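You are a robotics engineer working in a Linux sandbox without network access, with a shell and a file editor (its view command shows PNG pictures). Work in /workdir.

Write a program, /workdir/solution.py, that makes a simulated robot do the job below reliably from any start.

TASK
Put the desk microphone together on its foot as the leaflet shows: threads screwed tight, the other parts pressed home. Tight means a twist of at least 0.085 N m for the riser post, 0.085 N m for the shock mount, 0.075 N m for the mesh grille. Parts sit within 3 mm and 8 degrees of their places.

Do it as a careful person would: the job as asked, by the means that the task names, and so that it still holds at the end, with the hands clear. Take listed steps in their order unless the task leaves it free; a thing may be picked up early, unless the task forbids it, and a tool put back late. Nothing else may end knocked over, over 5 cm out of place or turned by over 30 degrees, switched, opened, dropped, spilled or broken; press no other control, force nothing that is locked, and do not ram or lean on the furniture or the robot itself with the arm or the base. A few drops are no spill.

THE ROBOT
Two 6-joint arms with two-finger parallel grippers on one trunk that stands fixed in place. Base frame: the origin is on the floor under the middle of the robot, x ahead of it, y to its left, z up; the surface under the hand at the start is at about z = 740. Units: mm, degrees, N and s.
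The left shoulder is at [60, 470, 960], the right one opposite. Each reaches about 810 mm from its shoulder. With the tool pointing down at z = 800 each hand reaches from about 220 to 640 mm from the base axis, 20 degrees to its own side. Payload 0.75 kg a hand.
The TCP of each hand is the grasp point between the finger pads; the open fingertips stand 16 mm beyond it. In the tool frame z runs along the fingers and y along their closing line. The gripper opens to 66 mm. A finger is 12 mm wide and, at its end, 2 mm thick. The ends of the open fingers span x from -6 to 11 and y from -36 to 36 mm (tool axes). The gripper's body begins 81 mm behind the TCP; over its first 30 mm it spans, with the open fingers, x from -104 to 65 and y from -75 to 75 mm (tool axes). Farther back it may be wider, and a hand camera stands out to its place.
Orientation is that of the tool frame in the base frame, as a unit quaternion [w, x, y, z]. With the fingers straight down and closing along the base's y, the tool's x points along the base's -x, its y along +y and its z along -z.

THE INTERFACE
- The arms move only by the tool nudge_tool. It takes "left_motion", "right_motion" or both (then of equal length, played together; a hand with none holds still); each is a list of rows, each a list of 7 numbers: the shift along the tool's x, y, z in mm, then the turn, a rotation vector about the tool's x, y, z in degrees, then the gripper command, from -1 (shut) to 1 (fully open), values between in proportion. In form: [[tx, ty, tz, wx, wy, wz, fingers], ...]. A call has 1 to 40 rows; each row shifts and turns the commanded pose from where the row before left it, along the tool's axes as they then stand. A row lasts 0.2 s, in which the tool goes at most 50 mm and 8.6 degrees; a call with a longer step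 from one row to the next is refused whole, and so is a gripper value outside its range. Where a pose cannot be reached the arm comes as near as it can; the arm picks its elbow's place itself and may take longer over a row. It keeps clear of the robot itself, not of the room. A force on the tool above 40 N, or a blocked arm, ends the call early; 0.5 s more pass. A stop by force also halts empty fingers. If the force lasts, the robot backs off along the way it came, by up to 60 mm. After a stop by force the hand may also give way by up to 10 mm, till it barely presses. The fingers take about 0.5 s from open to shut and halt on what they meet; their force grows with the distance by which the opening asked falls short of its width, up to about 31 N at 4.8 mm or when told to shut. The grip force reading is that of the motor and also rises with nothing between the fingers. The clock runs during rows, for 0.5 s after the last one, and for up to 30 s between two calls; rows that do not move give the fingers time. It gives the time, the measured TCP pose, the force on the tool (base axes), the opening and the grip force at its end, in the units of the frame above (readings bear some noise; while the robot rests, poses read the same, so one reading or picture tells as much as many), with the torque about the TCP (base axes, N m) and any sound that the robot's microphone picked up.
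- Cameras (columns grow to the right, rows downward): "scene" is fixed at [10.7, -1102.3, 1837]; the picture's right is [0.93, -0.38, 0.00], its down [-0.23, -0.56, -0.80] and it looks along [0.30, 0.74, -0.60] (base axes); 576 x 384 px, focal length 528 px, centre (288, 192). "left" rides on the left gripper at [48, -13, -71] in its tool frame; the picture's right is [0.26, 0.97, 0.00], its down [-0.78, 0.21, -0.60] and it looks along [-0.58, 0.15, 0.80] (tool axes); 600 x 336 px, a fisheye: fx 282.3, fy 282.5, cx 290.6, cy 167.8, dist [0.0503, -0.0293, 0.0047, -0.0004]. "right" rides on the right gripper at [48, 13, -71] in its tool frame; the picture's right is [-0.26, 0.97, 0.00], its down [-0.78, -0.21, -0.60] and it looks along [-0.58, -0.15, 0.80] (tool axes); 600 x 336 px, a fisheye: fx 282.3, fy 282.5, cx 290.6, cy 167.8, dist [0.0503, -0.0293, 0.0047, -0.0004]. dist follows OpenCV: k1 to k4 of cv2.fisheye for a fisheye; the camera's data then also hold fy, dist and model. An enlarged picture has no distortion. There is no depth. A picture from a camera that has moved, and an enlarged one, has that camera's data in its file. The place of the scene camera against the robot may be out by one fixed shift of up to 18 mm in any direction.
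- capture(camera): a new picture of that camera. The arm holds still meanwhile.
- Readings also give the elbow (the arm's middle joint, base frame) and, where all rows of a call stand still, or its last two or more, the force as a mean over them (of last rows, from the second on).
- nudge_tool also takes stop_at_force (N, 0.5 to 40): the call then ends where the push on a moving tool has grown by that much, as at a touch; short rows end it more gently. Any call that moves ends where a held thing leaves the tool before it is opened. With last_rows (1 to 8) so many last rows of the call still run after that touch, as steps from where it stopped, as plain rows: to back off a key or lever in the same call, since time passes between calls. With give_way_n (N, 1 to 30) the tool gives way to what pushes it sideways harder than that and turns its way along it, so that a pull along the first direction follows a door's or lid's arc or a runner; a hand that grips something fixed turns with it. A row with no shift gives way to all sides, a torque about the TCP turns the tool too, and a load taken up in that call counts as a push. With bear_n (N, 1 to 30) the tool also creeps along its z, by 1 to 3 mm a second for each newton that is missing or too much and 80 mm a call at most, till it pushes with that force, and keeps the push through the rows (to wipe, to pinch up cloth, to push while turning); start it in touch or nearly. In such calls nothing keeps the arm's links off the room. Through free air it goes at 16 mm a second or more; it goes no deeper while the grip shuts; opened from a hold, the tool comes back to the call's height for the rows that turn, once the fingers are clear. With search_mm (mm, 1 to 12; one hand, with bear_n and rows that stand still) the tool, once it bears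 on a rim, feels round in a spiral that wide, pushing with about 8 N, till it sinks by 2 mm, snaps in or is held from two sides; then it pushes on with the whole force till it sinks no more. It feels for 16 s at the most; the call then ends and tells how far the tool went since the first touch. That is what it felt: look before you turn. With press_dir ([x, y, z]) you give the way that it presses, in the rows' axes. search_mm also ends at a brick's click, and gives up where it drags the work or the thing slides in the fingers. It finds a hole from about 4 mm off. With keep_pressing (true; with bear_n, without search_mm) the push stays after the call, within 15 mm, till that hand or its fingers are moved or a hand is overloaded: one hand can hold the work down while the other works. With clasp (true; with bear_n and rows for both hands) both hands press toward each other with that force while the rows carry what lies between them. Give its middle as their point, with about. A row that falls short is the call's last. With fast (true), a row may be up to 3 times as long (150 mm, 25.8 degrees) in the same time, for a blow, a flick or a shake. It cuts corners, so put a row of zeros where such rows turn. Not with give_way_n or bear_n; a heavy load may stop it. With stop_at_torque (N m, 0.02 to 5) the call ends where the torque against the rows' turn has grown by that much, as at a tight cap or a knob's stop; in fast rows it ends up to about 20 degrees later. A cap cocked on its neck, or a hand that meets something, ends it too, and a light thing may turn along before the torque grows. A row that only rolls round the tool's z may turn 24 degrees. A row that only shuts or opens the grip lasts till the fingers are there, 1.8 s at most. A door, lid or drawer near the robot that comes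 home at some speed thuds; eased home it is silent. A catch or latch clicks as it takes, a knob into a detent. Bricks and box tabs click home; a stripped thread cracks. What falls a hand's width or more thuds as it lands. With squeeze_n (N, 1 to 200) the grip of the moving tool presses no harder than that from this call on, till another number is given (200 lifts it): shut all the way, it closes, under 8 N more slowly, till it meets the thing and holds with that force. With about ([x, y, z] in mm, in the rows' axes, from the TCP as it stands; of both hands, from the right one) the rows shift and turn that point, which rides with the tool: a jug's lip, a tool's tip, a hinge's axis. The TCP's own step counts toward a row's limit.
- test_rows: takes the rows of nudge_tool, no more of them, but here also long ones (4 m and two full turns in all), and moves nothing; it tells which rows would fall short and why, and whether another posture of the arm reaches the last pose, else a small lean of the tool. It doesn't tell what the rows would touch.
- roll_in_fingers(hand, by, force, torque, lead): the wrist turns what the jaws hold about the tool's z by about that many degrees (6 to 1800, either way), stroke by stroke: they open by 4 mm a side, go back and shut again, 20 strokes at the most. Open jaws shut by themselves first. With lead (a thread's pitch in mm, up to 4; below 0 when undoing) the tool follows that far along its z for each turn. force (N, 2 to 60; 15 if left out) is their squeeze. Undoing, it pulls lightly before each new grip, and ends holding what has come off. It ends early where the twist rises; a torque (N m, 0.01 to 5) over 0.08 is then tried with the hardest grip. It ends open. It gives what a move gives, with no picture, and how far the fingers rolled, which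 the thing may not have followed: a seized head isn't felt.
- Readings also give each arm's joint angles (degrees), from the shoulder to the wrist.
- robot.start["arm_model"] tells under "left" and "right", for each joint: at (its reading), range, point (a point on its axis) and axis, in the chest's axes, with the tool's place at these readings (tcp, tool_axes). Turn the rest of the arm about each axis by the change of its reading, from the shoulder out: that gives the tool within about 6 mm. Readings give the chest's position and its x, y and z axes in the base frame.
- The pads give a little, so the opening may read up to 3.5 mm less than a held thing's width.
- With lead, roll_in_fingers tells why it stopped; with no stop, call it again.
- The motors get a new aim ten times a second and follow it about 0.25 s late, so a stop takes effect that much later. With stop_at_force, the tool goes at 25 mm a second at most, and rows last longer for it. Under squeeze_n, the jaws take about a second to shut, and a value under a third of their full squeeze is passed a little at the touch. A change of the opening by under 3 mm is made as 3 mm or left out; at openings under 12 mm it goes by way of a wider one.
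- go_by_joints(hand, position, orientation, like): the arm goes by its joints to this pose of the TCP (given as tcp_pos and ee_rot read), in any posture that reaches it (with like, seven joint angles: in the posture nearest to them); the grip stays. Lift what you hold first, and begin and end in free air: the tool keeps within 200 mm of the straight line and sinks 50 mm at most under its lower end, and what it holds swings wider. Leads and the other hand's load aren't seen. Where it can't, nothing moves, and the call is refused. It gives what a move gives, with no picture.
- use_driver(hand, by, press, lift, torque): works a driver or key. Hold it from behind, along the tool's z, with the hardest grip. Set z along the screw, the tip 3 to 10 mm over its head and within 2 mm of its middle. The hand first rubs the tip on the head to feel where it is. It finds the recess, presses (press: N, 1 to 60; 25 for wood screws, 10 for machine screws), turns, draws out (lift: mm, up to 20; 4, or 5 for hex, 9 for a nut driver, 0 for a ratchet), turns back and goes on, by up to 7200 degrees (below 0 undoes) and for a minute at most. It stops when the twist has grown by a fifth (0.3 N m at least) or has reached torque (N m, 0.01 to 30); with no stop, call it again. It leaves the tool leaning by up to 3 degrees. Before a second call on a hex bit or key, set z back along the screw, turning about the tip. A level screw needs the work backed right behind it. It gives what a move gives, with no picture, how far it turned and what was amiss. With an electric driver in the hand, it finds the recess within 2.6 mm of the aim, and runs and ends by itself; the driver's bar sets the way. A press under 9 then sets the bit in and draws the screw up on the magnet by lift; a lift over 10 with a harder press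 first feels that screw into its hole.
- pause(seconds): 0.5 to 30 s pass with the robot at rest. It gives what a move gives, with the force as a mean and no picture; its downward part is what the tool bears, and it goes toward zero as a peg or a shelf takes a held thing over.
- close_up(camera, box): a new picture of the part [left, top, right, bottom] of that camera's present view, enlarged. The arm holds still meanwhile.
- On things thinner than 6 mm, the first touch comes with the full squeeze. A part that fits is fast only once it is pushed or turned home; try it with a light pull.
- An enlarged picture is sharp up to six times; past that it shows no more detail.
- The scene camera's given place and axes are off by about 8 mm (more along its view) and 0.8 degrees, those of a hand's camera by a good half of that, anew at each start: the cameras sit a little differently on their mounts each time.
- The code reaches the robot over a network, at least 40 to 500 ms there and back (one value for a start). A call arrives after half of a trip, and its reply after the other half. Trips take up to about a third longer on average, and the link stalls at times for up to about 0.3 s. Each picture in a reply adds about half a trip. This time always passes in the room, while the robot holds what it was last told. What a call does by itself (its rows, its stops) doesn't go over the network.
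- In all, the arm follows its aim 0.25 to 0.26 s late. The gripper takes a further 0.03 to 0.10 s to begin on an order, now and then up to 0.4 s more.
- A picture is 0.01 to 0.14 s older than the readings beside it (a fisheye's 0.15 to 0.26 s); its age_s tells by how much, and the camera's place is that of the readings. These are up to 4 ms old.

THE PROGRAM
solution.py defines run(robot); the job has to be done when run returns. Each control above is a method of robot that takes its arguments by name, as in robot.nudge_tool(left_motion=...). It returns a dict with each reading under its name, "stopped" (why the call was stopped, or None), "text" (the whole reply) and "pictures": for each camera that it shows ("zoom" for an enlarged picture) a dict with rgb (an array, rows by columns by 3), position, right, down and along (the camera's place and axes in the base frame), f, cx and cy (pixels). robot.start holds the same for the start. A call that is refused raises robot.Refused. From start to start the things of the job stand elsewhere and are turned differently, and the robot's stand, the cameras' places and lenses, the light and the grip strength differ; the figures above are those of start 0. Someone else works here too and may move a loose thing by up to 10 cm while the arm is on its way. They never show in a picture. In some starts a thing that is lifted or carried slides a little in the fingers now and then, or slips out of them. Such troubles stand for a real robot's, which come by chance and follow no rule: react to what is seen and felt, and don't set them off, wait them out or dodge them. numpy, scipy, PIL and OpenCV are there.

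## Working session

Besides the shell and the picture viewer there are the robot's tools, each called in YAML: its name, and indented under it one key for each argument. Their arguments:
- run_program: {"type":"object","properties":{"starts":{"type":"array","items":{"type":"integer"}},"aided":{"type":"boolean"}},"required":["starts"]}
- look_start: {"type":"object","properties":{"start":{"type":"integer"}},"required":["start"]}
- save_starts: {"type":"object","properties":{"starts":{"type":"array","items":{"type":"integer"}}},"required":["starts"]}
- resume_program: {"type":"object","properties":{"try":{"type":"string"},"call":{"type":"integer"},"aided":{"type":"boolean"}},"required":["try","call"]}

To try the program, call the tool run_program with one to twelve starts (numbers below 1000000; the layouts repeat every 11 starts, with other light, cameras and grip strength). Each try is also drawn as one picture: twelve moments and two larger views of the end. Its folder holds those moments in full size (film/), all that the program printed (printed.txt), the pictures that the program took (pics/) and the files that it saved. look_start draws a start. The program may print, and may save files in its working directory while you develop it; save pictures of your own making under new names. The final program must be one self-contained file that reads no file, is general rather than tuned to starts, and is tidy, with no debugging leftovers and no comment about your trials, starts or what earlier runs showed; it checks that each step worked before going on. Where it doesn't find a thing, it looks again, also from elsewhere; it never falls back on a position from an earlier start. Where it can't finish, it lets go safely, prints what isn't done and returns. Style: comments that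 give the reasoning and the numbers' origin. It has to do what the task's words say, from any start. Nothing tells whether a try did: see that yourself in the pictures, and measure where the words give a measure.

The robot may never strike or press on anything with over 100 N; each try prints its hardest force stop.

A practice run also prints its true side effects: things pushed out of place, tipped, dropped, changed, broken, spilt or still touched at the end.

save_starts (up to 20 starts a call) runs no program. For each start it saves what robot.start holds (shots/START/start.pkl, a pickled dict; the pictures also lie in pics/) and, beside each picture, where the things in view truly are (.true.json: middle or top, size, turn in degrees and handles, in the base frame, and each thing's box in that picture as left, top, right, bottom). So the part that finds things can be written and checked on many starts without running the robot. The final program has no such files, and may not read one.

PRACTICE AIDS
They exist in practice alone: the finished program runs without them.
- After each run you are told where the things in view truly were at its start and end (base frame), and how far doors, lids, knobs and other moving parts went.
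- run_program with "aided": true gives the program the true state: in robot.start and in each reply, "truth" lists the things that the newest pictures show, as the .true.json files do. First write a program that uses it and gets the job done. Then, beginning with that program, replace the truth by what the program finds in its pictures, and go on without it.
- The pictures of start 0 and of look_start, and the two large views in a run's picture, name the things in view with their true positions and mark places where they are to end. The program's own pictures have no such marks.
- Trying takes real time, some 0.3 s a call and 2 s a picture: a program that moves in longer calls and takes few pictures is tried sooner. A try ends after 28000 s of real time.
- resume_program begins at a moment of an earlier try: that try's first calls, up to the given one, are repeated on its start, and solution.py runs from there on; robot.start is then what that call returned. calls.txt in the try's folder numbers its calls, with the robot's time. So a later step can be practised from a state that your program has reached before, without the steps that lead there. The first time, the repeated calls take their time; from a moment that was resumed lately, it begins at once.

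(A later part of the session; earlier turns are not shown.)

```bash
cd /workdir; ls; wc -l src/* dev/*; cat build.sh
```

```text
__pycache__
build.sh
cal
dev
m.png
m_scene.png
mont.py
pics
runs
shots
showtruth.py
solution.py
src
start0
     90 src/a_head.py
    300 src/b_arm.py
    269 src/c_board.py
    163 src/d_shapes.py
     64 src/e_fit.py
     69 src/f_parts.py
    195 src/g_search.py
    272 src/h_plan.py
    176 src/i_eyes.py
    425 src/j_job.py
     11 dev/cached.py
     33 dev/dbg.py
     25 dev/e1.py
     28 dev/e2.py
     31 dev/e3.py
     50 dev/e4.py
     57 dev/e5.py
     18 dev/e6.py
     64 dev/e7.py
     58 dev/e8.py
      4 dev/ed.py
     39 dev/fake.py
      3 dev/full.py
     79 dev/grid0.py
    215 dev/gt.pkl
     28 dev/gt.py
     32 dev/kin0.py
     24 dev/lab.py
     37 dev/lib0.py
     29 dev/log.py
     35 dev/m1.py
     38 dev/m2.py
      9 dev/m3.py
      9 dev/m4.py
     16 dev/mkset.py
      3 dev/only_filter.py
    193 dev/set.pkl
      0 dev/src_ctx3
     13 dev/t3.py
      7 dev/t4.py
     23 dev/t5.py
     13 dev/t6.py
     14 dev/t7.py
     25 dev/t8.py
     15 dev/ts.py
     20 dev/ts2.py
     15 dev/ts3.py
      7 dev/ts4.py
     13 dev/ts5.py
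     66 dev/util.py
     20 dev/x.py
     28 dev/x13.py
   3470 total
#!/bin/bash
# build.sh dev-files...
cd /workdir; for f in src/*.py "$@"; do cat $f; echo; echo; done > solution.py; python3 -m py_compile solution.pywc: dev/src_ctx3: Is a directory
```

```bash
cd /workdir; cat src/a_head.py src/b_arm.py
```

```text
"""Puts the desk microphone together on its foot.

Units are mm, degrees, N and s. Poses are (position, rotation matrix) in the base frame.
"""
import collections
import copy
import functools
import itertools

import cv2
import numpy as np
from scipy import ndimage
from scipy.optimize import least_squares
from scipy.spatial.transform import Rotation

X, Y, UP = np.eye(3)
TOOL_DOWN = np.diag([-1.0, 1.0, -1.0])
TABLE_Z = 740.0                    # given; the calibration ties the hands to it through the board


class Trouble(Exception):
    """A step did not work out; it may be tried again after a new look."""


def norm(v):
    return np.linalg.norm(v, axis=-1)


def unit(v):
    v = np.asarray(v, float)
    return v / np.maximum(norm(v), 1e-9)[..., None]


def turn(vector):
    """Rotation matrix of a rotation vector in degrees."""
    x, y, z = np.radians(vector)
    a = np.sqrt(x * x + y * y + z * z) + 1e-12
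    K = np.array([[0, -z, y], [z, 0, -x], [-y, x, 0]]) / a
    return np.eye(3) + np.sin(a) * K + (1 - np.cos(a)) * K @ K


def turn_of(R):
    return np.degrees(Rotation.from_matrix(R).as_rotvec())


def about_y(degrees):
    c, s = np.cos(np.radians(degrees)), np.sin(np.radians(degrees))
    return np.array([[c, 0, s], [0, 1, 0], [-s, 0, c]])


def about_z(degrees):
    c, s = np.cos(np.radians(degrees)), np.sin(np.radians(degrees))
    return np.array([[c, -s, 0], [s, c, 0], [0, 0, 1]])


def angle_between(a, b):
    return np.degrees(np.arccos(np.clip(unit(a) @ unit(b), -1, 1)))


def bearing(v):
    return np.degrees(np.arctan2(v[1], v[0]))


def swing(a, b):
    """The shortest rotation that takes direction a to direction b."""
    axis = np.cross(a, b)
    if norm(axis) < 1e-9:
        axis = np.cross(a, X if abs(a[0]) < 0.9 else Y)
    return turn(unit(axis) * angle_between(a, b))


def frame(z, y):
    """Axes with this z and with y as near to the given one as may be."""
    z = unit(z)
    y = unit(y - z * (y @ z))
    return np.stack([np.cross(y, z), y, z], 1)


def compose(a, b):
    return a[0] + a[1] @ b[0], a[1] @ b[1]


def inverse(a):
    return -a[1].T @ a[0], a[1].T


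def shifted(pose, by):
    return pose[0] + by, pose[1]


# ---------------------------------------------------------------------------------------------
# The arms
# ---------------------------------------------------------------------------------------------

# Link lengths and joint ranges as robot.start["arm_model"] gives them, less its idle third joint.
UPPER_ARM = np.array([59.55, 0.0, 300.0])
FOREARM, HAND = 300.0, 199.7
# The wrist is kept bent one way: then each pose has one posture, and no path makes the wrist flip.
JOINT_LOW = np.array([-175.0, -104, 2, -175, 4, -175])
JOINT_HIGH = np.array([175.0, 70, 178, 175, 120, 175])
STRAIGHT_ELBOW = 11.2              # the elbow's reading with the arm at full stretch

# How the soft joints behave, measured on this kind of arm: a joint moves only once its aim is
# FRICTION degrees ahead, and it yields by GIVE degrees for each N m that weight or a push puts on it.
FRICTION = np.array([0.17, 1.12, 0.22, 0.12, 0.2, 0.25])
GIVE = np.array([0.15, 0.16, 0.09, 0.9, 0.7, 0.9])
LINK_WEIGHTS = np.array([9.3, 3.8, 4.8, 8.3])      # N: upper arm, forearm, wrist, gripper

OPEN = 66.0                        # widest opening of the fingers

# A finger, measured with the other hand's camera: at each z of the tool, its span in x, and how
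# far its inner and outer faces lie outside the pad.
FINGER = np.array([(16, -3, 9, 0, 2), (0, -7, 13, 0, 9), (-20, -14, 17, 0, 17), (-40, -21, 24, 0, 24),
                   (-58, -27, 35, 6, 28), (-80, -22, 24, 8, 28)], float)


def fingers(opening, grown=0.0):
    """Points on the edges of the two fingers in the tool frame, closer together toward the tips."""
    z = np.array([16, 12, 8, 4, 0, -5, -10, -16, -23, -31, -40, -49, -58, -69, -80.0])
    low, high, inner, outer = (np.interp(-z, -FINGER[:, 0], column) for column in FINGER[:, 1:].T)
    one = np.array([np.stack([x, opening / 2 + y, z + grown * (z == 16)], 1)
                    for x in (low - grown, (low + high) / 2, high + grown) for y in (inner - grown, outer + grown)])
    return one, one * [1, -1, 1]


class Arm:
    """One arm, moved in true coordinates: its readings are corrected by calibrated offsets,
    and its aims lead the wanted path by the joints' sag and friction."""

    def __init__(self, robot, side):
        self.robot, self.side = robot, side
        self.sign = 1 if side == "right" else -1
        model = robot.start["arm_model"][side]
        self.shoulder = np.add(model["point"][1], np.round(robot.start["chest position"]))
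        self.offset = np.zeros(6)          # true joint angles less their readings
        self.shift = np.zeros(3)           # true shoulder less the given one
        picture = robot.start["pictures"][side]
        self.given_mount = compose(inverse(self.forward(np.delete(model["at"], 2), given=True)),
                                   camera_pose(picture))
        self.mount = self.given_mount      # the camera in the tool frame
        self.lean = np.zeros(6)            # which way each joint last strained against its friction
        self.trim = np.zeros(6)            # what the model of sag and friction leaves unexplained
        self.held = None                   # name of the part in the fingers, and its pose in the tool frame
        self.opening = OPEN
        self.aim = None                    # the commanded pose, once it is known
        self.events = ""                   # sounds and stops since this was last cleared
        self.take(robot.start)

    def chain(self, q, given=False):
        """Tool pose, and a point on and the direction of each joint's axis."""
        s = self.sign
        shoulder = self.shoulder if given else self.shoulder + self.shift
        waist = about_z(s * q[0])
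        upper = waist @ about_y(q[1])
        elbow = shoulder + upper @ UPPER_ARM
        fore = upper @ about_y(q[2])
        wrist = elbow + FOREARM * fore[:, 2]
        rolled = fore @ about_z(s * q[3])
        R = rolled @ about_y(q[4]) @ about_z(s * q[5])
        points = np.array([shoulder, shoulder, elbow, wrist, wrist, wrist])
        axes = np.array([s * UP, waist[:, 1], waist[:, 1], s * fore[:, 2], rolled[:, 1], s * R[:, 2]])
        return (wrist + HAND * R[:, 2], R), points, axes

    def forward(self, q, given=False):
        return self.chain(q, given)[0]

    def jacobian(self, q, point=(0, 0, 0)):
        """Shift of a point of the tool (mm) and turn of the tool (degrees) per degree of each joint."""
        (p, R), points, axes = self.chain(q)
        return np.vstack([np.radians(np.cross(axes, p + R @ point - points)).T, axes.T])

    def posture(self, pose, spare=4.0):
        """The true joint angles, elbow up, that reach a pose clear of the joints' ends, or None."""
        p, R = pose
        wrist = p - HAND * R[:, 2] - self.shoulder - self.shift
        a, d = norm(UPPER_ARM), norm(wrist)
        if not 150 < d < a + FOREARM - 2.5:      # the last 2.5 mm of stretch take 10 degrees of elbow
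            return None
        heading = bearing(wrist)
        slope = np.degrees(np.arctan2(norm(wrist[:2]), wrist[2]))
        upper = slope - np.degrees(np.arccos((a * a + d * d - FOREARM ** 2) / (2 * a * d)))
        fore = slope + np.degrees(np.arccos((FOREARM ** 2 + d * d - a * a) / (2 * FOREARM * d)))
        M = (about_z(heading) @ about_y(fore)).T @ R
        q = np.array([self.sign * heading, upper - STRAIGHT_ELBOW, fore - upper + STRAIGHT_ELBOW,
                      self.sign * bearing(M[:, 2]), np.degrees(np.arccos(np.clip(M[2, 2], -1, 1))),
                      self.sign * bearing([-M[2, 0], M[2, 1]])])
        spare = spare * np.array([1, 0.15, 1, 1, 0.6, 1])      # the far parts need all of the shoulder's range
        return q if np.all((q - self.offset > JOINT_LOW + spare) & (q - self.offset < JOINT_HIGH - spare)) else None

    def read_joints(self, q, pose):
        """Joint readings are rounded to 0.1 degrees; the pose read with them sharpens them."""
        p, R = self.forward(q, given=True)
        weight = np.r_[[1 / 0.06] * 3, [1 / 0.05] * 3]
        A = np.vstack([self.jacobian(q) * weight[:, None], np.eye(6) / 0.05])
        b = np.r_[np.r_[pose[0] - p, turn_of(pose[1] @ R.T)] * weight, np.zeros(6)]
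        return q + np.linalg.lstsq(A, b, rcond=None)[0]

    def take(self, reply):
        """Keeps the readings of a reply."""
        get = lambda name: reply[f"{self.side}_{name}"]
        w, x, y, z = get("ee_rot")
        pose = np.array(get("tcp_pos")), Rotation.from_quat([x, y, z, w]).as_matrix()
        self.reading = self.read_joints(np.delete(get("joint angles"), 2), pose)
        self.force = np.array(reply.get(f"{self.side}_mean force", get("force")))
        self.torque = pose[1][:, 2] @ get("ft_torque")      # about the tool's z
        self.width = get("gripper_width")
        self.events += f"{reply.get('heard') or ''} {reply.get('stopped') or ''} "
        return reply

    @property
    def q(self):
        return self.reading + self.offset

    @property
    def pose(self):
        return self.forward(self.q)

    @property
    def grip_command(self):
        return 2 * self.opening / OPEN - 1

    def aim_for(self, q, push=(0, 0, 0)):
        """The commanded pose that brings the joints to q, or holds them there pushing with a force."""
        (p, R), points, axes = self.chain(q)
        shoulder, elbow, wrist = points[1:4]
        places = np.array([0.3 * shoulder + 0.7 * elbow, 0.65 * elbow + 0.35 * wrist,
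                           0.13 * elbow + 0.87 * wrist, wrist + R @ [-12, 0, 73], p])
        forces = np.vstack([LINK_WEIGHTS[:, None] * UP, push])
        torque = [axes[j] @ np.cross(places[first:] - points[j], forces[first:]).sum(0) / 1000
                  for j, first in enumerate((0, 0, 1, 2, 3, 3))]
        aim = q - self.offset + GIVE * torque + FRICTION * self.lean + self.trim
        aim[2] = max(aim[2], STRAIGHT_ELBOW + 4)
        return self.forward(aim, given=True)

    def send(self, aims, **options):
        """Plays commanded poses, one a row, and more rows where a step would be too long."""
        rows = []
        for p, R in aims:
            spin = turn_of(self.aim[1].T @ R)
            n = int(max(norm(p - self.aim[0]) / 48, norm(spin) / 8.4)) + 1
            for k in range(n):
                axes = self.aim[1] @ turn(spin * k / n)
                rows.append([float(v) for v in (*axes.T @ (p - self.aim[0]) / n, *spin / n, self.grip_command)])
            self.aim = p, R
        for first in range(0, len(rows), 40):
            reply = self.take(self.robot.nudge_tool(**{f"{self.side}_motion": rows[first:first + 40]}, **options))
            if reply["stopped"] or "out of reach" in reply["text"]:
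                self.lose_aim()
                raise Trouble(f"the {self.side} arm was stopped: {reply['stopped'] or 'out of reach'}")
        return reply

    def lose_aim(self):
        """After a stop or a built-in motion the robot aims to hold the arm where it stands."""
        self.lean, self.trim = np.zeros(6), np.zeros(6)
        self.aim = self.aim_for(self.q)

    def follow(self, path, free=True, rest=1, push=(0, 0, 0)):
        """Follows true joint angles, one set a row. In free air what is missed at the end trims
        later aims; in touch with something it must not, or the push would build up."""
        aims, last = [], self.q
        for i, q in enumerate(path):
            lean = np.where(np.abs(q - last) > 0.035, np.sign(q - last), self.lean)
            if i == 0 and np.any(lean != self.lean):
                self.lean = lean                  # a row of its own takes up the friction
                aims.append(self.aim_for(last, push))
            self.lean = lean
            self.trim *= np.exp(-np.abs(q - last) / 20)      # a trim holds only nearby
            aims.append(self.aim_for(q, push))
            last = q
        reply = self.send(aims + aims[-1:] * rest)
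        if free:
            self.trim = np.clip(self.trim + 0.6 * (last - self.q), -1.5, 1.5)      # the rest is chance
        return reply

    def along(self, poses, q):
        """Joint angles that lead on from q through some poses, as far as they can be followed."""
        path = [q]
        for pose in poses:
            q = self.posture(pose)
            if q is None or np.abs(q - path[-1]).max() > 20:
                break
            path.append(q)
        return path[1:]

    def line(self, goal, step=20.0, start=None):
        """Joint angles along a straight line to a pose, or None where it can't be followed."""
        q = self.q if start is None else start
        p, R = self.forward(q)
        spin = turn_of(R.T @ goal[1])
        n = int(max(norm(goal[0] - p) / step, norm(spin) / 6)) + 1
        path = self.along([(p + k * (goal[0] - p), R @ turn(k * spin)) for k in np.arange(1, n + 1) / n], q)
        return path if len(path) == n else None

    def move(self, goal, step=20.0, **options):
        path = self.line(goal, step)
        if path is None:
            raise Trouble(f"the {self.side} arm can't go straight to {goal[0].round()}")
        return self.follow(path, **options)

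    def settle(self, goal, point=(0, 0, 0), within=1.0, tries=8):
        """Brings a point of the tool to where it would be at the goal, level more exactly than in
        height. Elbow and wrist move in jerks of 1 to 3 mm, so it takes some tries to land near."""
        wanted = self.posture(goal)
        for _ in range(tries):
            p, R = self.pose
            miss = goal[0] + goal[1] @ point - p - R @ point
            if wanted is None or norm(miss[:2]) < within and abs(miss[2]) < 2 * within and norm(turn_of(goal[1] @ R.T)) < 1.5:
                break
            step = wanted - self.q
            step[np.abs(step) < [0, 0.15, 0, 0.5, 0.5, 0.7]] = 0      # near enough, if the others make up for it
            J = self.jacobian(self.q, point)[:2]
            step[[0, 2]] += np.linalg.solve(J[:, [0, 2]].T @ J[:, [0, 2]] + np.eye(2), J[:, [0, 2]].T @ (miss[:2] - J @ step))
            self.follow([self.q + step])
        p, R = self.pose
        return goal[0] + goal[1] @ point - p - R @ point

    def jump(self, q):
        """Goes by the joints through free air, which also fixes the commanded pose anew."""
        self.lean, self.trim = np.sign(np.round(q - self.q)), np.zeros(6)
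        p, R = self.aim_for(q)
        x, y, z, w = Rotation.from_matrix(R).as_quat()
        try:
            reply = self.robot.go_by_joints(hand=self.side, position=p.tolist(),
                                            orientation=[float(v) for v in (w, x, y, z)],
                                            like=np.insert(q - self.offset, 2, 0).tolist())
        except self.robot.Refused as refusal:
            raise Trouble(f"the {self.side} arm can't change its posture: {refusal}")
        self.aim = p, R
        if self.take(reply)["stopped"]:
            self.lose_aim()
            raise Trouble(f"the {self.side} arm was stopped: {reply['stopped']}")

    def relax(self):
        """Takes the strain out of the arm, so that it doesn't spring when the fingers let go."""
        try:
            self.jump(self.q)
        except Trouble:
            self.send([self.aim_for(self.q)])

    def twist(self, point, degrees, push=0.0, lead=0.0, **options):
        """Turns the tool about the line along its z through a point of it, sinking by a thread's lead.
        The last joint turns it; the first, fourth and fifth keep that line where it is."""
        start, (p, R) = self.q, self.pose
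        fixed = p + R @ point
        self.lean, self.trim = np.zeros(6), np.zeros(6)
        aims = []
        for done in np.linspace(0, degrees, int(abs(degrees) / 8.3) + 2):
            q = start + self.sign * done * np.eye(6)[5]
            p, R = self.forward(q)
            J = self.jacobian(q, point)[:, [0, 3, 4]]
            A = np.vstack([J[:2], J[3:5], 0.3 * np.eye(3)])
            q[[0, 3, 4]] += np.linalg.lstsq(A, np.r_[(fixed - p - R @ point)[:2], np.zeros(5)], rcond=None)[0]
            aims.append(shifted(self.aim_for(q, -push * UP), -lead * done / 360 * UP))
        if norm(aims[0][0] - self.aim[0]) > 1:      # a call of its own, or taking up the push reads as a torque
            self.send(aims[:1])
        self.send(aims[1:], **options)

    def feel_for_hole(self):
        """Lets the robot rub the held part round on a rim till it sinks."""
        down = [float(v) for v in self.pose[1].T @ -UP]
        self.take(self.robot.nudge_tool(**{f"{self.side}_motion": [[0, 0, 0, 0, 0, 0, self.grip_command]] * 3},
                                        bear_n=8, search_mm=4, press_dir=down))
        self.lose_aim()
        self.relax()

    def wait(self, rows=2):
        return self.send([self.aim] * rows)

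    def grip(self, opening, **options):
        self.opening = float(np.clip(opening, 0, OPEN))
        self.send([self.aim] * 3, **options)
        return self.width

    def look(self, at=None, radius=60.0):
        """An enlarged picture, of what lies within a radius of a point or else of the view's middle."""
        box = [132, 0, 468, 336]
        if at is not None:
            lens = self.robot.start["pictures"][self.side]
            p, R = compose(self.pose, self.mount)
            ray = R.T @ (at - p)
            off_axis = np.radians(angle_between(ray, UP))      # near enough the fisheye's image height
            middle = [lens["cx"], lens["cy"]] + lens["f"] * off_axis * unit(ray[:2])
            half = np.clip(lens["f"] * np.arctan(radius / norm(ray)), 45, 168)
            u, v = np.clip(middle, half, [600 - half, 336 - half])
            box = [int(u - half), int(v - half), int(u + half), int(v + half)]
        picture = self.robot.close_up(camera=self.side, box=box)["pictures"]["zoom"]
        self.reading = self.read_joints(self.reading, compose(camera_pose(picture), inverse(self.given_mount)))
        return View(picture, compose(self.pose, self.mount), self)
```

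```bash
cd /workdir; cat src/j_job.py
```

```text
# ---------------------------------------------------------------------------------------------
# Handling the parts
# ---------------------------------------------------------------------------------------------

FOAM_SQUASH = 5.0                  # foam gives 2 mm for each newton, so it is held by position, with some 2 N


class Hands(Eyes):
    """Takes parts, and puts them down where and how they are easier to take."""

    hold = None                        # the hold in which the working hand has its part

    def reach_for(self, name, plan):
        """Goes to a planned grasp with open fingers, and corrects it by a last look on the way."""
        bench, arm, hold = self.bench, plan.arm, plan.hold
        self.use(arm)
        self.hold, arm.opening = hold, hold.opening
        say("take", name, arm.side, plan.q, round(plan.cost, 1), hold.point)  #D
        bench.travel(arm, arm.posture(backed(plan.pose, APPROACH)))
        place = lambda: bench.poses[name][0] + bench.poses[name][1] @ hold.point
        planned = place()
        self.confirm(name, [self.look(name, planned, min(SHAPES[name].radius + 15, 55))])
        goal = shifted(plan.pose, place() - planned)
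        arm.move(backed(goal, 25), step=10)
        arm.settle(backed(goal, 25), within=1.2)
        arm.move(goal, step=5, free=False)
        say("  at", goal[0] - arm.pose[0], arm.force)  #D
        if norm(goal[0] - arm.pose[0]) > 8:
            raise Trouble(f"the fingers don't get round the {name}")

    def shut(self, name, squeeze=200):
        width = self.arm.grip(self.hold.width - FOAM_SQUASH if name == "foam" else 0, squeeze_n=squeeze)
        say("  width", width)  #D
        if not -(FOAM_SQUASH + 3 if name == "foam" else 5) < width - self.hold.width < 3:      # the pads give by 3.5 mm
            raise Trouble(f"the fingers shut to {width} mm on the {name}")

    def close_on(self, name, plan):
        """Grasps a part, and returns its pose in the tool frame."""
        self.reach_for(name, plan)
        self.shut(name)
        plan.arm.events = ""
        # Shutting has centred the part and turned it square to the closing line.
        p, R = compose(inverse(plan.arm.pose), self.bench.poses[name])
        square = swing(R[:, 2], R[:, 2] * [1, 0, 1]) @ R
        return (p + R @ plan.hold.point) * [1, 0, 1] - square @ plan.hold.point, square

    def take(self, name, plan):
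        arm = plan.arm
        arm.held = name, self.close_on(name, plan)
        del self.bench.poses[name]
        arm.move(shifted(arm.pose, 38 * UP), step=6, free=False)

    def let_go(self):
        """Opens the fingers and draws the hand back."""
        arm = self.arm
        if arm.held:
            self.bench.poses[arm.held[0]], arm.held = compose(arm.pose, arm.held[1]), None
        arm.grip(self.hold.opening, squeeze_n=200)
        arm.move(backed(arm.pose, APPROACH - 8), step=8)

    def bring_over(self, poses, height):
        """Carries the held part to a height above the best of some poses, and looks how it lies in the
        fingers by then. Returns the tool's pose that puts it there, and whether the look worked."""
        arm = self.arm
        for first in (True, False):
            plan = next(placings(self.bench, arm, *arm.held, self.hold, poses(arm.held[1])), None)
            above = plan and arm.posture(shifted(plan.pose, height * UP))
            if above is None:
                raise Trouble(f"the {arm.held[0]} can't be brought to its place as it is held")
            self.bench.travel(arm, above)
            if first:
                seen = self.look_in_hand(self.hold.point)
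        return plan.pose, seen

    def put(self, poses):
        arm = self.arm
        goal, _ = self.bring_over(poses, 35)
        arm.move(shifted(goal, 8 * UP), step=8)
        arm.settle(shifted(goal, 8 * UP), arm.held[1][0], within=2)
        arm.move(shifted(goal, -1.0 * UP), step=2.5, free=False)
        say("put", arm.held[0], arm.q, goal[0] - arm.pose[0], arm.force)  #D
        self.let_go()

    def places(self, arm, name, upright):
        """What gives the poses in which to put down a part, from how it is held."""
        spots = free_spots(self.bench, arm, name, self.chance)
        return lambda held: standing(spots) if upright else lying(self.bench, arm, name, held, spots)

    def shift(self, name):
        """Stands a part up within easy reach. Where no grasp allows that, lays it so that one will."""
        bench = self.bench
        options = [(True, (0, 15, 30, 42, 48, 52, 55, 58, 62))] if SHAPES[name].round else []
        arms = self.arms if SHAPES[name].round else [self.nearest_arm(bench.middle(name))]
        for upright, slants in options + [(False, range(40, 141, 10))]:
            places = {arm: self.places(arm, name, upright) for arm in arms}
            for plan in itertools.islice(grasps(bench, arms, name, slants, HOLDS[name], self.chance), 40):
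                held = compose(inverse(plan.pose), bench.poses[name])
                if any(placings(bench, plan.arm, name, held, plan.hold, places[plan.arm](held))):
                    self.take(name, plan)
                    return self.put(places[plan.arm])
        raise Trouble(f"there is no way to take the {name}")

    def slide_foot(self, spin):
        """Slides the foot by its socket as far toward its home as one grasp allows; it is too heavy to
        lift. Tells whether there was such a grasp."""
        bench = self.bench
        plans = itertools.islice(grasps(bench, self.arms, "foot", (0, 15, 30, 45, 55), HOLDS["foot"], self.chance), 24)
        ways = [(plan.cost + max(map(awkwardness, path)) - done, plan, path) for plan in plans for done, path in slides(bench, plan, spin)]
        for _, plan, path in sorted(ways, key=lambda way: way[0]):
            arm = plan.arm
            if all(bench.room(arm, q, plan.hold.opening, but=["foot"]) > 3 for q in path):
                held = self.close_on("foot", plan)
                try:
                    arm.follow(path, free=False, push=6 * unit((HOME - bench.poses["foot"][0]) * [1, 1, 0]))
                    say("  slid", len(path), arm.forward(path[-1])[0] - arm.pose[0], path[-1] - arm.q, arm.force, arm.width)  #D
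                    arm.relax()
                finally:
                    bench.poses["foot"] = compose(arm.pose, held)
                self.let_go()
                return True
        return False

    def recover(self):
        """After a setback: puts down what is still held, and brings the hand into free air."""
        arm, bench = self.arm, self.bench
        arm.relax()
        if arm.held and (arm.width < 3 or "left the tool" in arm.events):
            p = arm.pose[0] * [1, 1, 0]      # a dropped part is looked for below the hand first
            bench.poses[arm.held[0]], arm.held = (p + bench.ground(p) * UP, np.eye(3)), None
        if arm.held:
            name, held = arm.held
            for height in (50, 30, 15):
                if arm.line(shifted(arm.pose, height * UP)):
                    arm.move(shifted(arm.pose, height * UP), step=6, free=False)
                    break
            self.look_in_hand(self.hold.point)
            for upright in (SHAPES[name].round, False):
                places = self.places(arm, name, upright)
                if any(placings(bench, arm, *arm.held, self.hold, places(arm.held[1]))):
                    return self.put(places)
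            raise Trouble(f"there is no place for the {name}")
        if self.hold and arm.opening < self.hold.opening:
            arm.grip(self.hold.opening, squeeze_n=200)
        if bench.room(arm, arm.q, arm.width) < 20:
            for away in (backed(arm.pose, 50), backed(arm.pose, 25), shifted(arm.pose, 30 * UP)):
                if arm.line(away):
                    arm.move(away, step=8)
                    break


# ---------------------------------------------------------------------------------------------
# Putting the microphone together
# ---------------------------------------------------------------------------------------------

TIGHT = 0.11                       # N m: the 0.085 asked for, and a margin for the reading's noise
FIRM = 33.0                        # N as read: push fits take up to 30, and the robot stops at 40
FINGERTIPS = {"body": 20, "capsule": 8, "foam": 10}      # openings at which both tips bear on a part's top
MAX_SETBACKS = 8                   # for one part


class Job(Hands):
    def __init__(self, robot):
        super().__init__(robot)
        self.fitted = []
        self.felt = set()                  # parts that were felt to be tight, or heard to snap home

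    def seats(self, name):
        p, R = self.bench.seat(name)
        return standing([p]) if SHAPES[name].round else [(0, (p, frame(UP, side * R[:, 1]))) for side in (1, -1)]

    def off_seat(self, name):
        """Where a part, held or not, is from its seat."""
        arm = self.arm
        return (compose(arm.pose, arm.held[1]) if arm.held else self.bench.poses[name])[0] - self.bench.seat(name)[0]

    def bring_foot(self, name):
        """Clears the way, and slides the foot home with its socket toward the arm that will bring the
        filter: that hand comes from outside, slanted, and has to pass the robot's platform, which it
        can from 40 to 90 degrees aside. Tightening turns the foot some 10 degrees clockwise."""
        bench = self.bench
        bare = not bench.stack
        for _ in range(8):
            self.study("foot")
            if "filter" in bench.stack:
                return
            p, R = bench.poses["foot"]
            spin = (10 * bare - 62 * self.nearest_arm(bench.middle("filter")).sign - bearing(R[:, 1]) + 180) % 360 - 180
            if norm(p - HOME) < (20 if bare else 30) and abs(spin) < (14 if bare else 22 if name == "filter" else 180):
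                return
            blocks = lambda other: other != "foot" and bench.in_the_way(bench.middle(other), min(SHAPES[other].radius, 40))
            for other in list(filter(blocks, bench.poses)):
                self.study(other)
                if blocks(other):
                    self.shift(other)
            if not self.slide_foot(spin):
                break
        if norm(bench.poses["foot"][0] - HOME) > 120:      # nearer than that, one hand at least can still work on it
            raise Trouble("the foot doesn't get to its place")

    def fitting_grasp(self, name):
        """A grasp in which a part can be put on and fastened, or None."""
        slants = (0,) if SHAPES[name].round else (54, 58, 62, 66)
        for plan in itertools.islice(grasps(self.bench, self.arms, name, slants, HOLDS[name][:1], self.chance), 20):
            held = compose(inverse(plan.pose), self.bench.poses[name])
            if any(placings(self.bench, plan.arm, name, held, plan.hold, self.seats(name))):
                return plan

    def fetch(self, name):
        for _ in range(5):
            self.study(name)
            plan = self.fitting_grasp(name)
            if plan:
                return self.take(name, plan)
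            self.shift(name)
        raise Trouble(f"the {name} can't be brought to lie well")

    def line_up(self, name):
        """Brings the held part right over what takes it. Returns the tool's pose with the part at its seat."""
        bench, arm, (seat, entry) = self.bench, self.arm, JOINTS[name]
        top = bench.shapes["foot"].height - seat[2] if SHAPES[name].round else entry
        goal, seen = self.bring_over(lambda held: self.seats(name), top + 18)
        if not seen:
            raise Trouble(f"the {name} doesn't lie in the fingers as it should")
        # The target is measured in nearly the posture of the fitting, so that the arm's errors cancel,
        # and past the held part and the fingers: from both sides, and from a little behind.
        views = []
        for x, y in (-10, 55), (-10, -55), (-15, 0):
            for share in (1, 0.5):
                q = arm.posture(shifted(goal, (top + 28) * UP + goal[1] @ [x, y, 0] * share))
                if q is not None and bench.room(arm, q, arm.width, arm.held) > 8:
                    bench.travel(arm, q)
                    views.append(self.look("foot", bench.seat(name)[0] + (top - 18) * UP, 45))
                    break
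        self.confirm("foot", views, doubt=(4, 4, 0.8, 0.3, 0.3, 2))
        bottom = arm.held[1][0]
        goal = shifted(goal, bench.seat(name)[0] - goal[0] - goal[1] @ bottom)
        for height in sorted({top + 14, top + 4, entry + 4}, reverse=True):
            arm.move(shifted(goal, height * UP), step=5)
            if height < top + 14:
                miss = arm.settle(shifted(goal, height * UP), bottom, within=0.8)
                say("  hover", height, miss, arm.q)  #D
        return goal

    def insert(self, name):
        """Sets the held part on what takes it, so far that it stays there."""
        bench, arm, entry = self.bench, self.arm, JOINTS[name].entry
        sunk = lambda: self.off_seat(name)[2] < entry - 2.5
        for _ in range(3):
            goal = self.line_up(name)
            save_state(self, "hover_" + name, goal=goal)  #D
            arm.move(shifted(goal, (entry - 9) * UP), step=2, free=False)
            status(self, "  down", name)  #D
            if not sunk() and name != "foam":
                arm.feel_for_hole()
                status(self, "  searched", name)  #D
            # The hand also sinks if the part gives way in the fingers, or slips off to one side.
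            if sunk() and self.look_in_hand(self.hold.point) and sunk() and norm(self.off_seat(name)[:2]) < 5:
                status(self, "  on", name)  #D
                p, R = bench.seat(name)
                bench.poses[name], arm.held = (p + self.off_seat(name)[2] * UP, R), None
                bench.restack(bench.stack + [name])
                return
            arm.move(shifted(goal, (entry + 22) * UP), step=5, free=False)
        raise Trouble(f"the {name} doesn't go on")

    def push(self, name, way, hardest):
        """Pushes straight down, harder each time that the hand stops, till the part snaps home,
        the hand has gone all the way, or the push is as hard as it may be."""
        arm = self.arm
        p, R = arm.pose
        force = 4
        while "snap" not in arm.events and force < hardest + 14:      # the arm yields more than its aim allows for
            gone = p[2] - arm.pose[0][2]
            try:
                arm.move((p - (gone + np.clip(way - gone, 3, 10)) * UP, R), step=2, free=False, push=-force * UP, rest=2)
            except Trouble:
                break
            status(self, f"  press {force} {way - p[2] + arm.pose[0][2]:.1f}", name)  #D
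            if arm.force[2] > hardest - 3 or p[2] - arm.pose[0][2] > way + 6:
                break
            force += 5 * (p[2] - arm.pose[0][2] - gone < 2.5)
        arm.relax()
        if "snap" in arm.events:
            self.felt.add(name)

    def press(self, name):
        """Presses the held part home. One that the fingertips can reach on top is not forced in the
        grip, where it may be cocked."""
        self.push(name, self.off_seat(name)[2], 24 if name in FINGERTIPS else FIRM)
        self.let_go()

    def press_on_top(self, name):
        """Presses a part home with the fingertips, which leaves it free to right itself."""
        bench, opening = self.bench, FINGERTIPS[name]
        tips = lambda side: compose(bench.poses[name], hold_pose(SHAPES[name].height * UP, 0, side, 0, FINGER[0, 0]))
        ways = [(awkwardness(q) + self.chance(), arm, tips(side)) for arm in self.arms for side in ROUND
                for q in [arm.posture(backed(tips(side), 30), spare=8)] if q is not None and arm.posture(tips(side)) is not None]
        if not ways:
            raise Trouble(f"the top of the {name} is out of reach")
        _, arm, goal = min(ways, key=lambda way: way[0])
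        self.use(arm)
        self.hold, arm.opening, arm.events = None, opening, ""
        bench.travel(arm, arm.posture(backed(goal, 30)))
        self.confirm(name, [self.look(name, goal[0] - 25 * UP, 45)], doubt=(3, 3, 1.5, 1, 1, 1))
        goal = shifted(goal, bench.poses[name][0] + SHAPES[name].height * UP - goal[0] - goal[1] @ (PAD + FINGER[0, 0] * UP))
        arm.move(backed(goal, 6), step=6)
        arm.settle(backed(goal, 6), PAD + FINGER[0, 0] * UP)
        self.push(name, 6 + self.off_seat(name)[2], FIRM)
        arm.move(backed(goal, 30), step=8)

    def stroke(self, name, degrees):
        """Turns a threaded part in a new grip. Returns the twist that it is left with."""
        arm, hold, bench = self.arm, self.hold, self.bench
        arm.twist(PAD, -degrees / 2 - arm.sign * arm.q[5])
        self.confirm(name, [self.look(name, arm.pose[0] + 15 * arm.pose[1][:, 2], 45)], doubt=(2, 2, 1.5, 1, 1, 1))
        bench.poses["foot"] = shifted(bench.poses["foot"], self.off_seat(name) * [1, 1, 0])      # each stroke drags it a little
        R = frame(-UP, arm.pose[1][:, 1])
        arm.settle((bench.poses[name][0] + hold.point - R @ (PAD + 4 * UP), R), PAD)
        point = arm.pose[1].T @ (bench.poses[name][0] - arm.pose[0]) * [1, 0, 0]
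        self.shut(name, THREADS[name] if degrees > 0 else 200)
        arm.wait(2)
        held = compose(inverse(arm.pose), bench.poses[name])
        q0 = arm.q[5]  #D
        try:
            arm.twist(point, degrees, push=5, lead=PITCH, stop_at_torque=0.1 if degrees > 0 else 1)
            stopped = False
        except Trouble:
            stopped = True
        bench.poses[name] = compose(arm.pose, held)[0], bench.poses["foot"][1]
        status(self, f"  stroke {abs(arm.q[5] - q0):.0f} {stopped} {point[0]:.1f}", name)  #D
        if not stopped:
            arm.grip(hold.opening, squeeze_n=200)
            return 0.0
        # The stop lets the wrist spring back, so a plain short turn follows. What the torque
        # reading drops by as the fingers open is the twist that the part was left with.
        arm.twist(point, 18, push=5)
        arm.wait(3)
        twisted = arm.torque
        arm.grip(hold.opening, squeeze_n=200)
        arm.wait(2)
        say("  twist", round(arm.torque - twisted, 3), truth(self, name))  #D
        return arm.torque - twisted

    def screw(self, name):
        """Turns the part in strokes till it twists the wrist back."""
        self.arm.relax()
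        self.arm.grip(self.hold.opening, squeeze_n=200)
        for _ in range(10):
            if self.stroke(name, 270) > TIGHT:
                if self.off_seat(name)[2] < 3:
                    self.felt.add(name)
                    return self.let_go()
                self.stroke(name, -270)      # tight but high: the thread has started askew
        raise Trouble(f"the {name} doesn't get tight")

    def fasten_again(self, name):
        if name in FINGERTIPS:
            return self.press_on_top(name)
        plan = self.fitting_grasp(name)
        if plan is None:
            raise Trouble(f"the {name} can't be taken again")
        if name in THREADS:
            self.reach_for(name, plan)
            self.screw(name)
        else:
            self.close_on(name, plan)
            self.press(name)

    def sits(self, name):
        """Looks from two sides whether the part on the stack is at its seat."""
        bench, shape = self.bench, SHAPES[name]
        views = self.views(name, bench.seat(name)[0] + 20 * UP, 190, 65, slope=58)
        for doubt in (6, 2):
            foot, _ = fit_pose(bench.shapes["foot"], bench.poses["foot"], views, (doubt, doubt, 1, 0.3, 0.3, 2))
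            bench.poses["foot"] = foot
        seat, R = bench.seat(name)
        fits = [fit_pose(shape, (seat + rise * UP, R), views, (2, 2, 4, 3, 3, 3)) for rise in range(0, int(JOINTS[name].entry) + 1, 4)]
        pose, support = max(fits, key=lambda fit: fit[1])
        say("check", name, round(support, 2), pose[0] - seat, round(angle_between(pose[1][:, 2], R[:, 2]), 1), "foot", foot[0], truth(self, name), truth(self, "foot"))  #D
        if support < SUPPORTED:
            if self.setbacks:      # the foot has just been found anew, so it is the part that has gone
                bench.restack(bench.stack[:-1])
                self.felt.discard(name)
                bench.poses[name] = foot[0] + 80 * X, np.eye(3)
            raise Trouble(f"the {name} is not to be seen on the microphone")
        bench.poses[name] = pose[0], R
        # The task allows 3 mm and 8 degrees. Sideways a part has no play, so that only tells a wrong fit.
        miss = pose[0] - seat
        return abs(miss[2]) < 2.4 and norm(miss[:2]) < 4 and angle_between(pose[1][:, 2], R[:, 2]) < 7

    def fit(self, name):
        bench = self.bench
        if name in bench.stack:
            bench.poses.pop(name, None)      # it goes where the foot goes
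        if self.setbacks or not bench.stack or name == "filter":
            self.bring_foot(name)
        save_state(self, "begin_" + name)  #D
        if name not in bench.stack:
            self.fetch(name)
            self.insert(name)
            self.screw(name) if name in THREADS else self.press(name)
        # A snap may go unheard, so a part that has had two firm pushes more is judged by sight alone.
        for pushes in range(3):
            if self.sits(name) and (name in self.felt or pushes == 2):
                del bench.poses[name]
                return self.fitted.append(name)
            if pushes < 2:
                self.fasten_again(name)
        raise Trouble(f"the {name} is not home")

    def assemble(self):
        for name in JOINTS:
            self.setbacks = 0
            while name not in self.fitted:
                try:
                    if self.setbacks:
                        self.recover()
                    self.fit(name)
                except Trouble as trouble:
                    print(f"{name}: {trouble}")
                    say("TROUBLE", trouble)  #D
                    self.setbacks += 1
                    if self.setbacks > MAX_SETBACKS:
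                        raise
        self.bench.travel(self.arm, PARKED)
```

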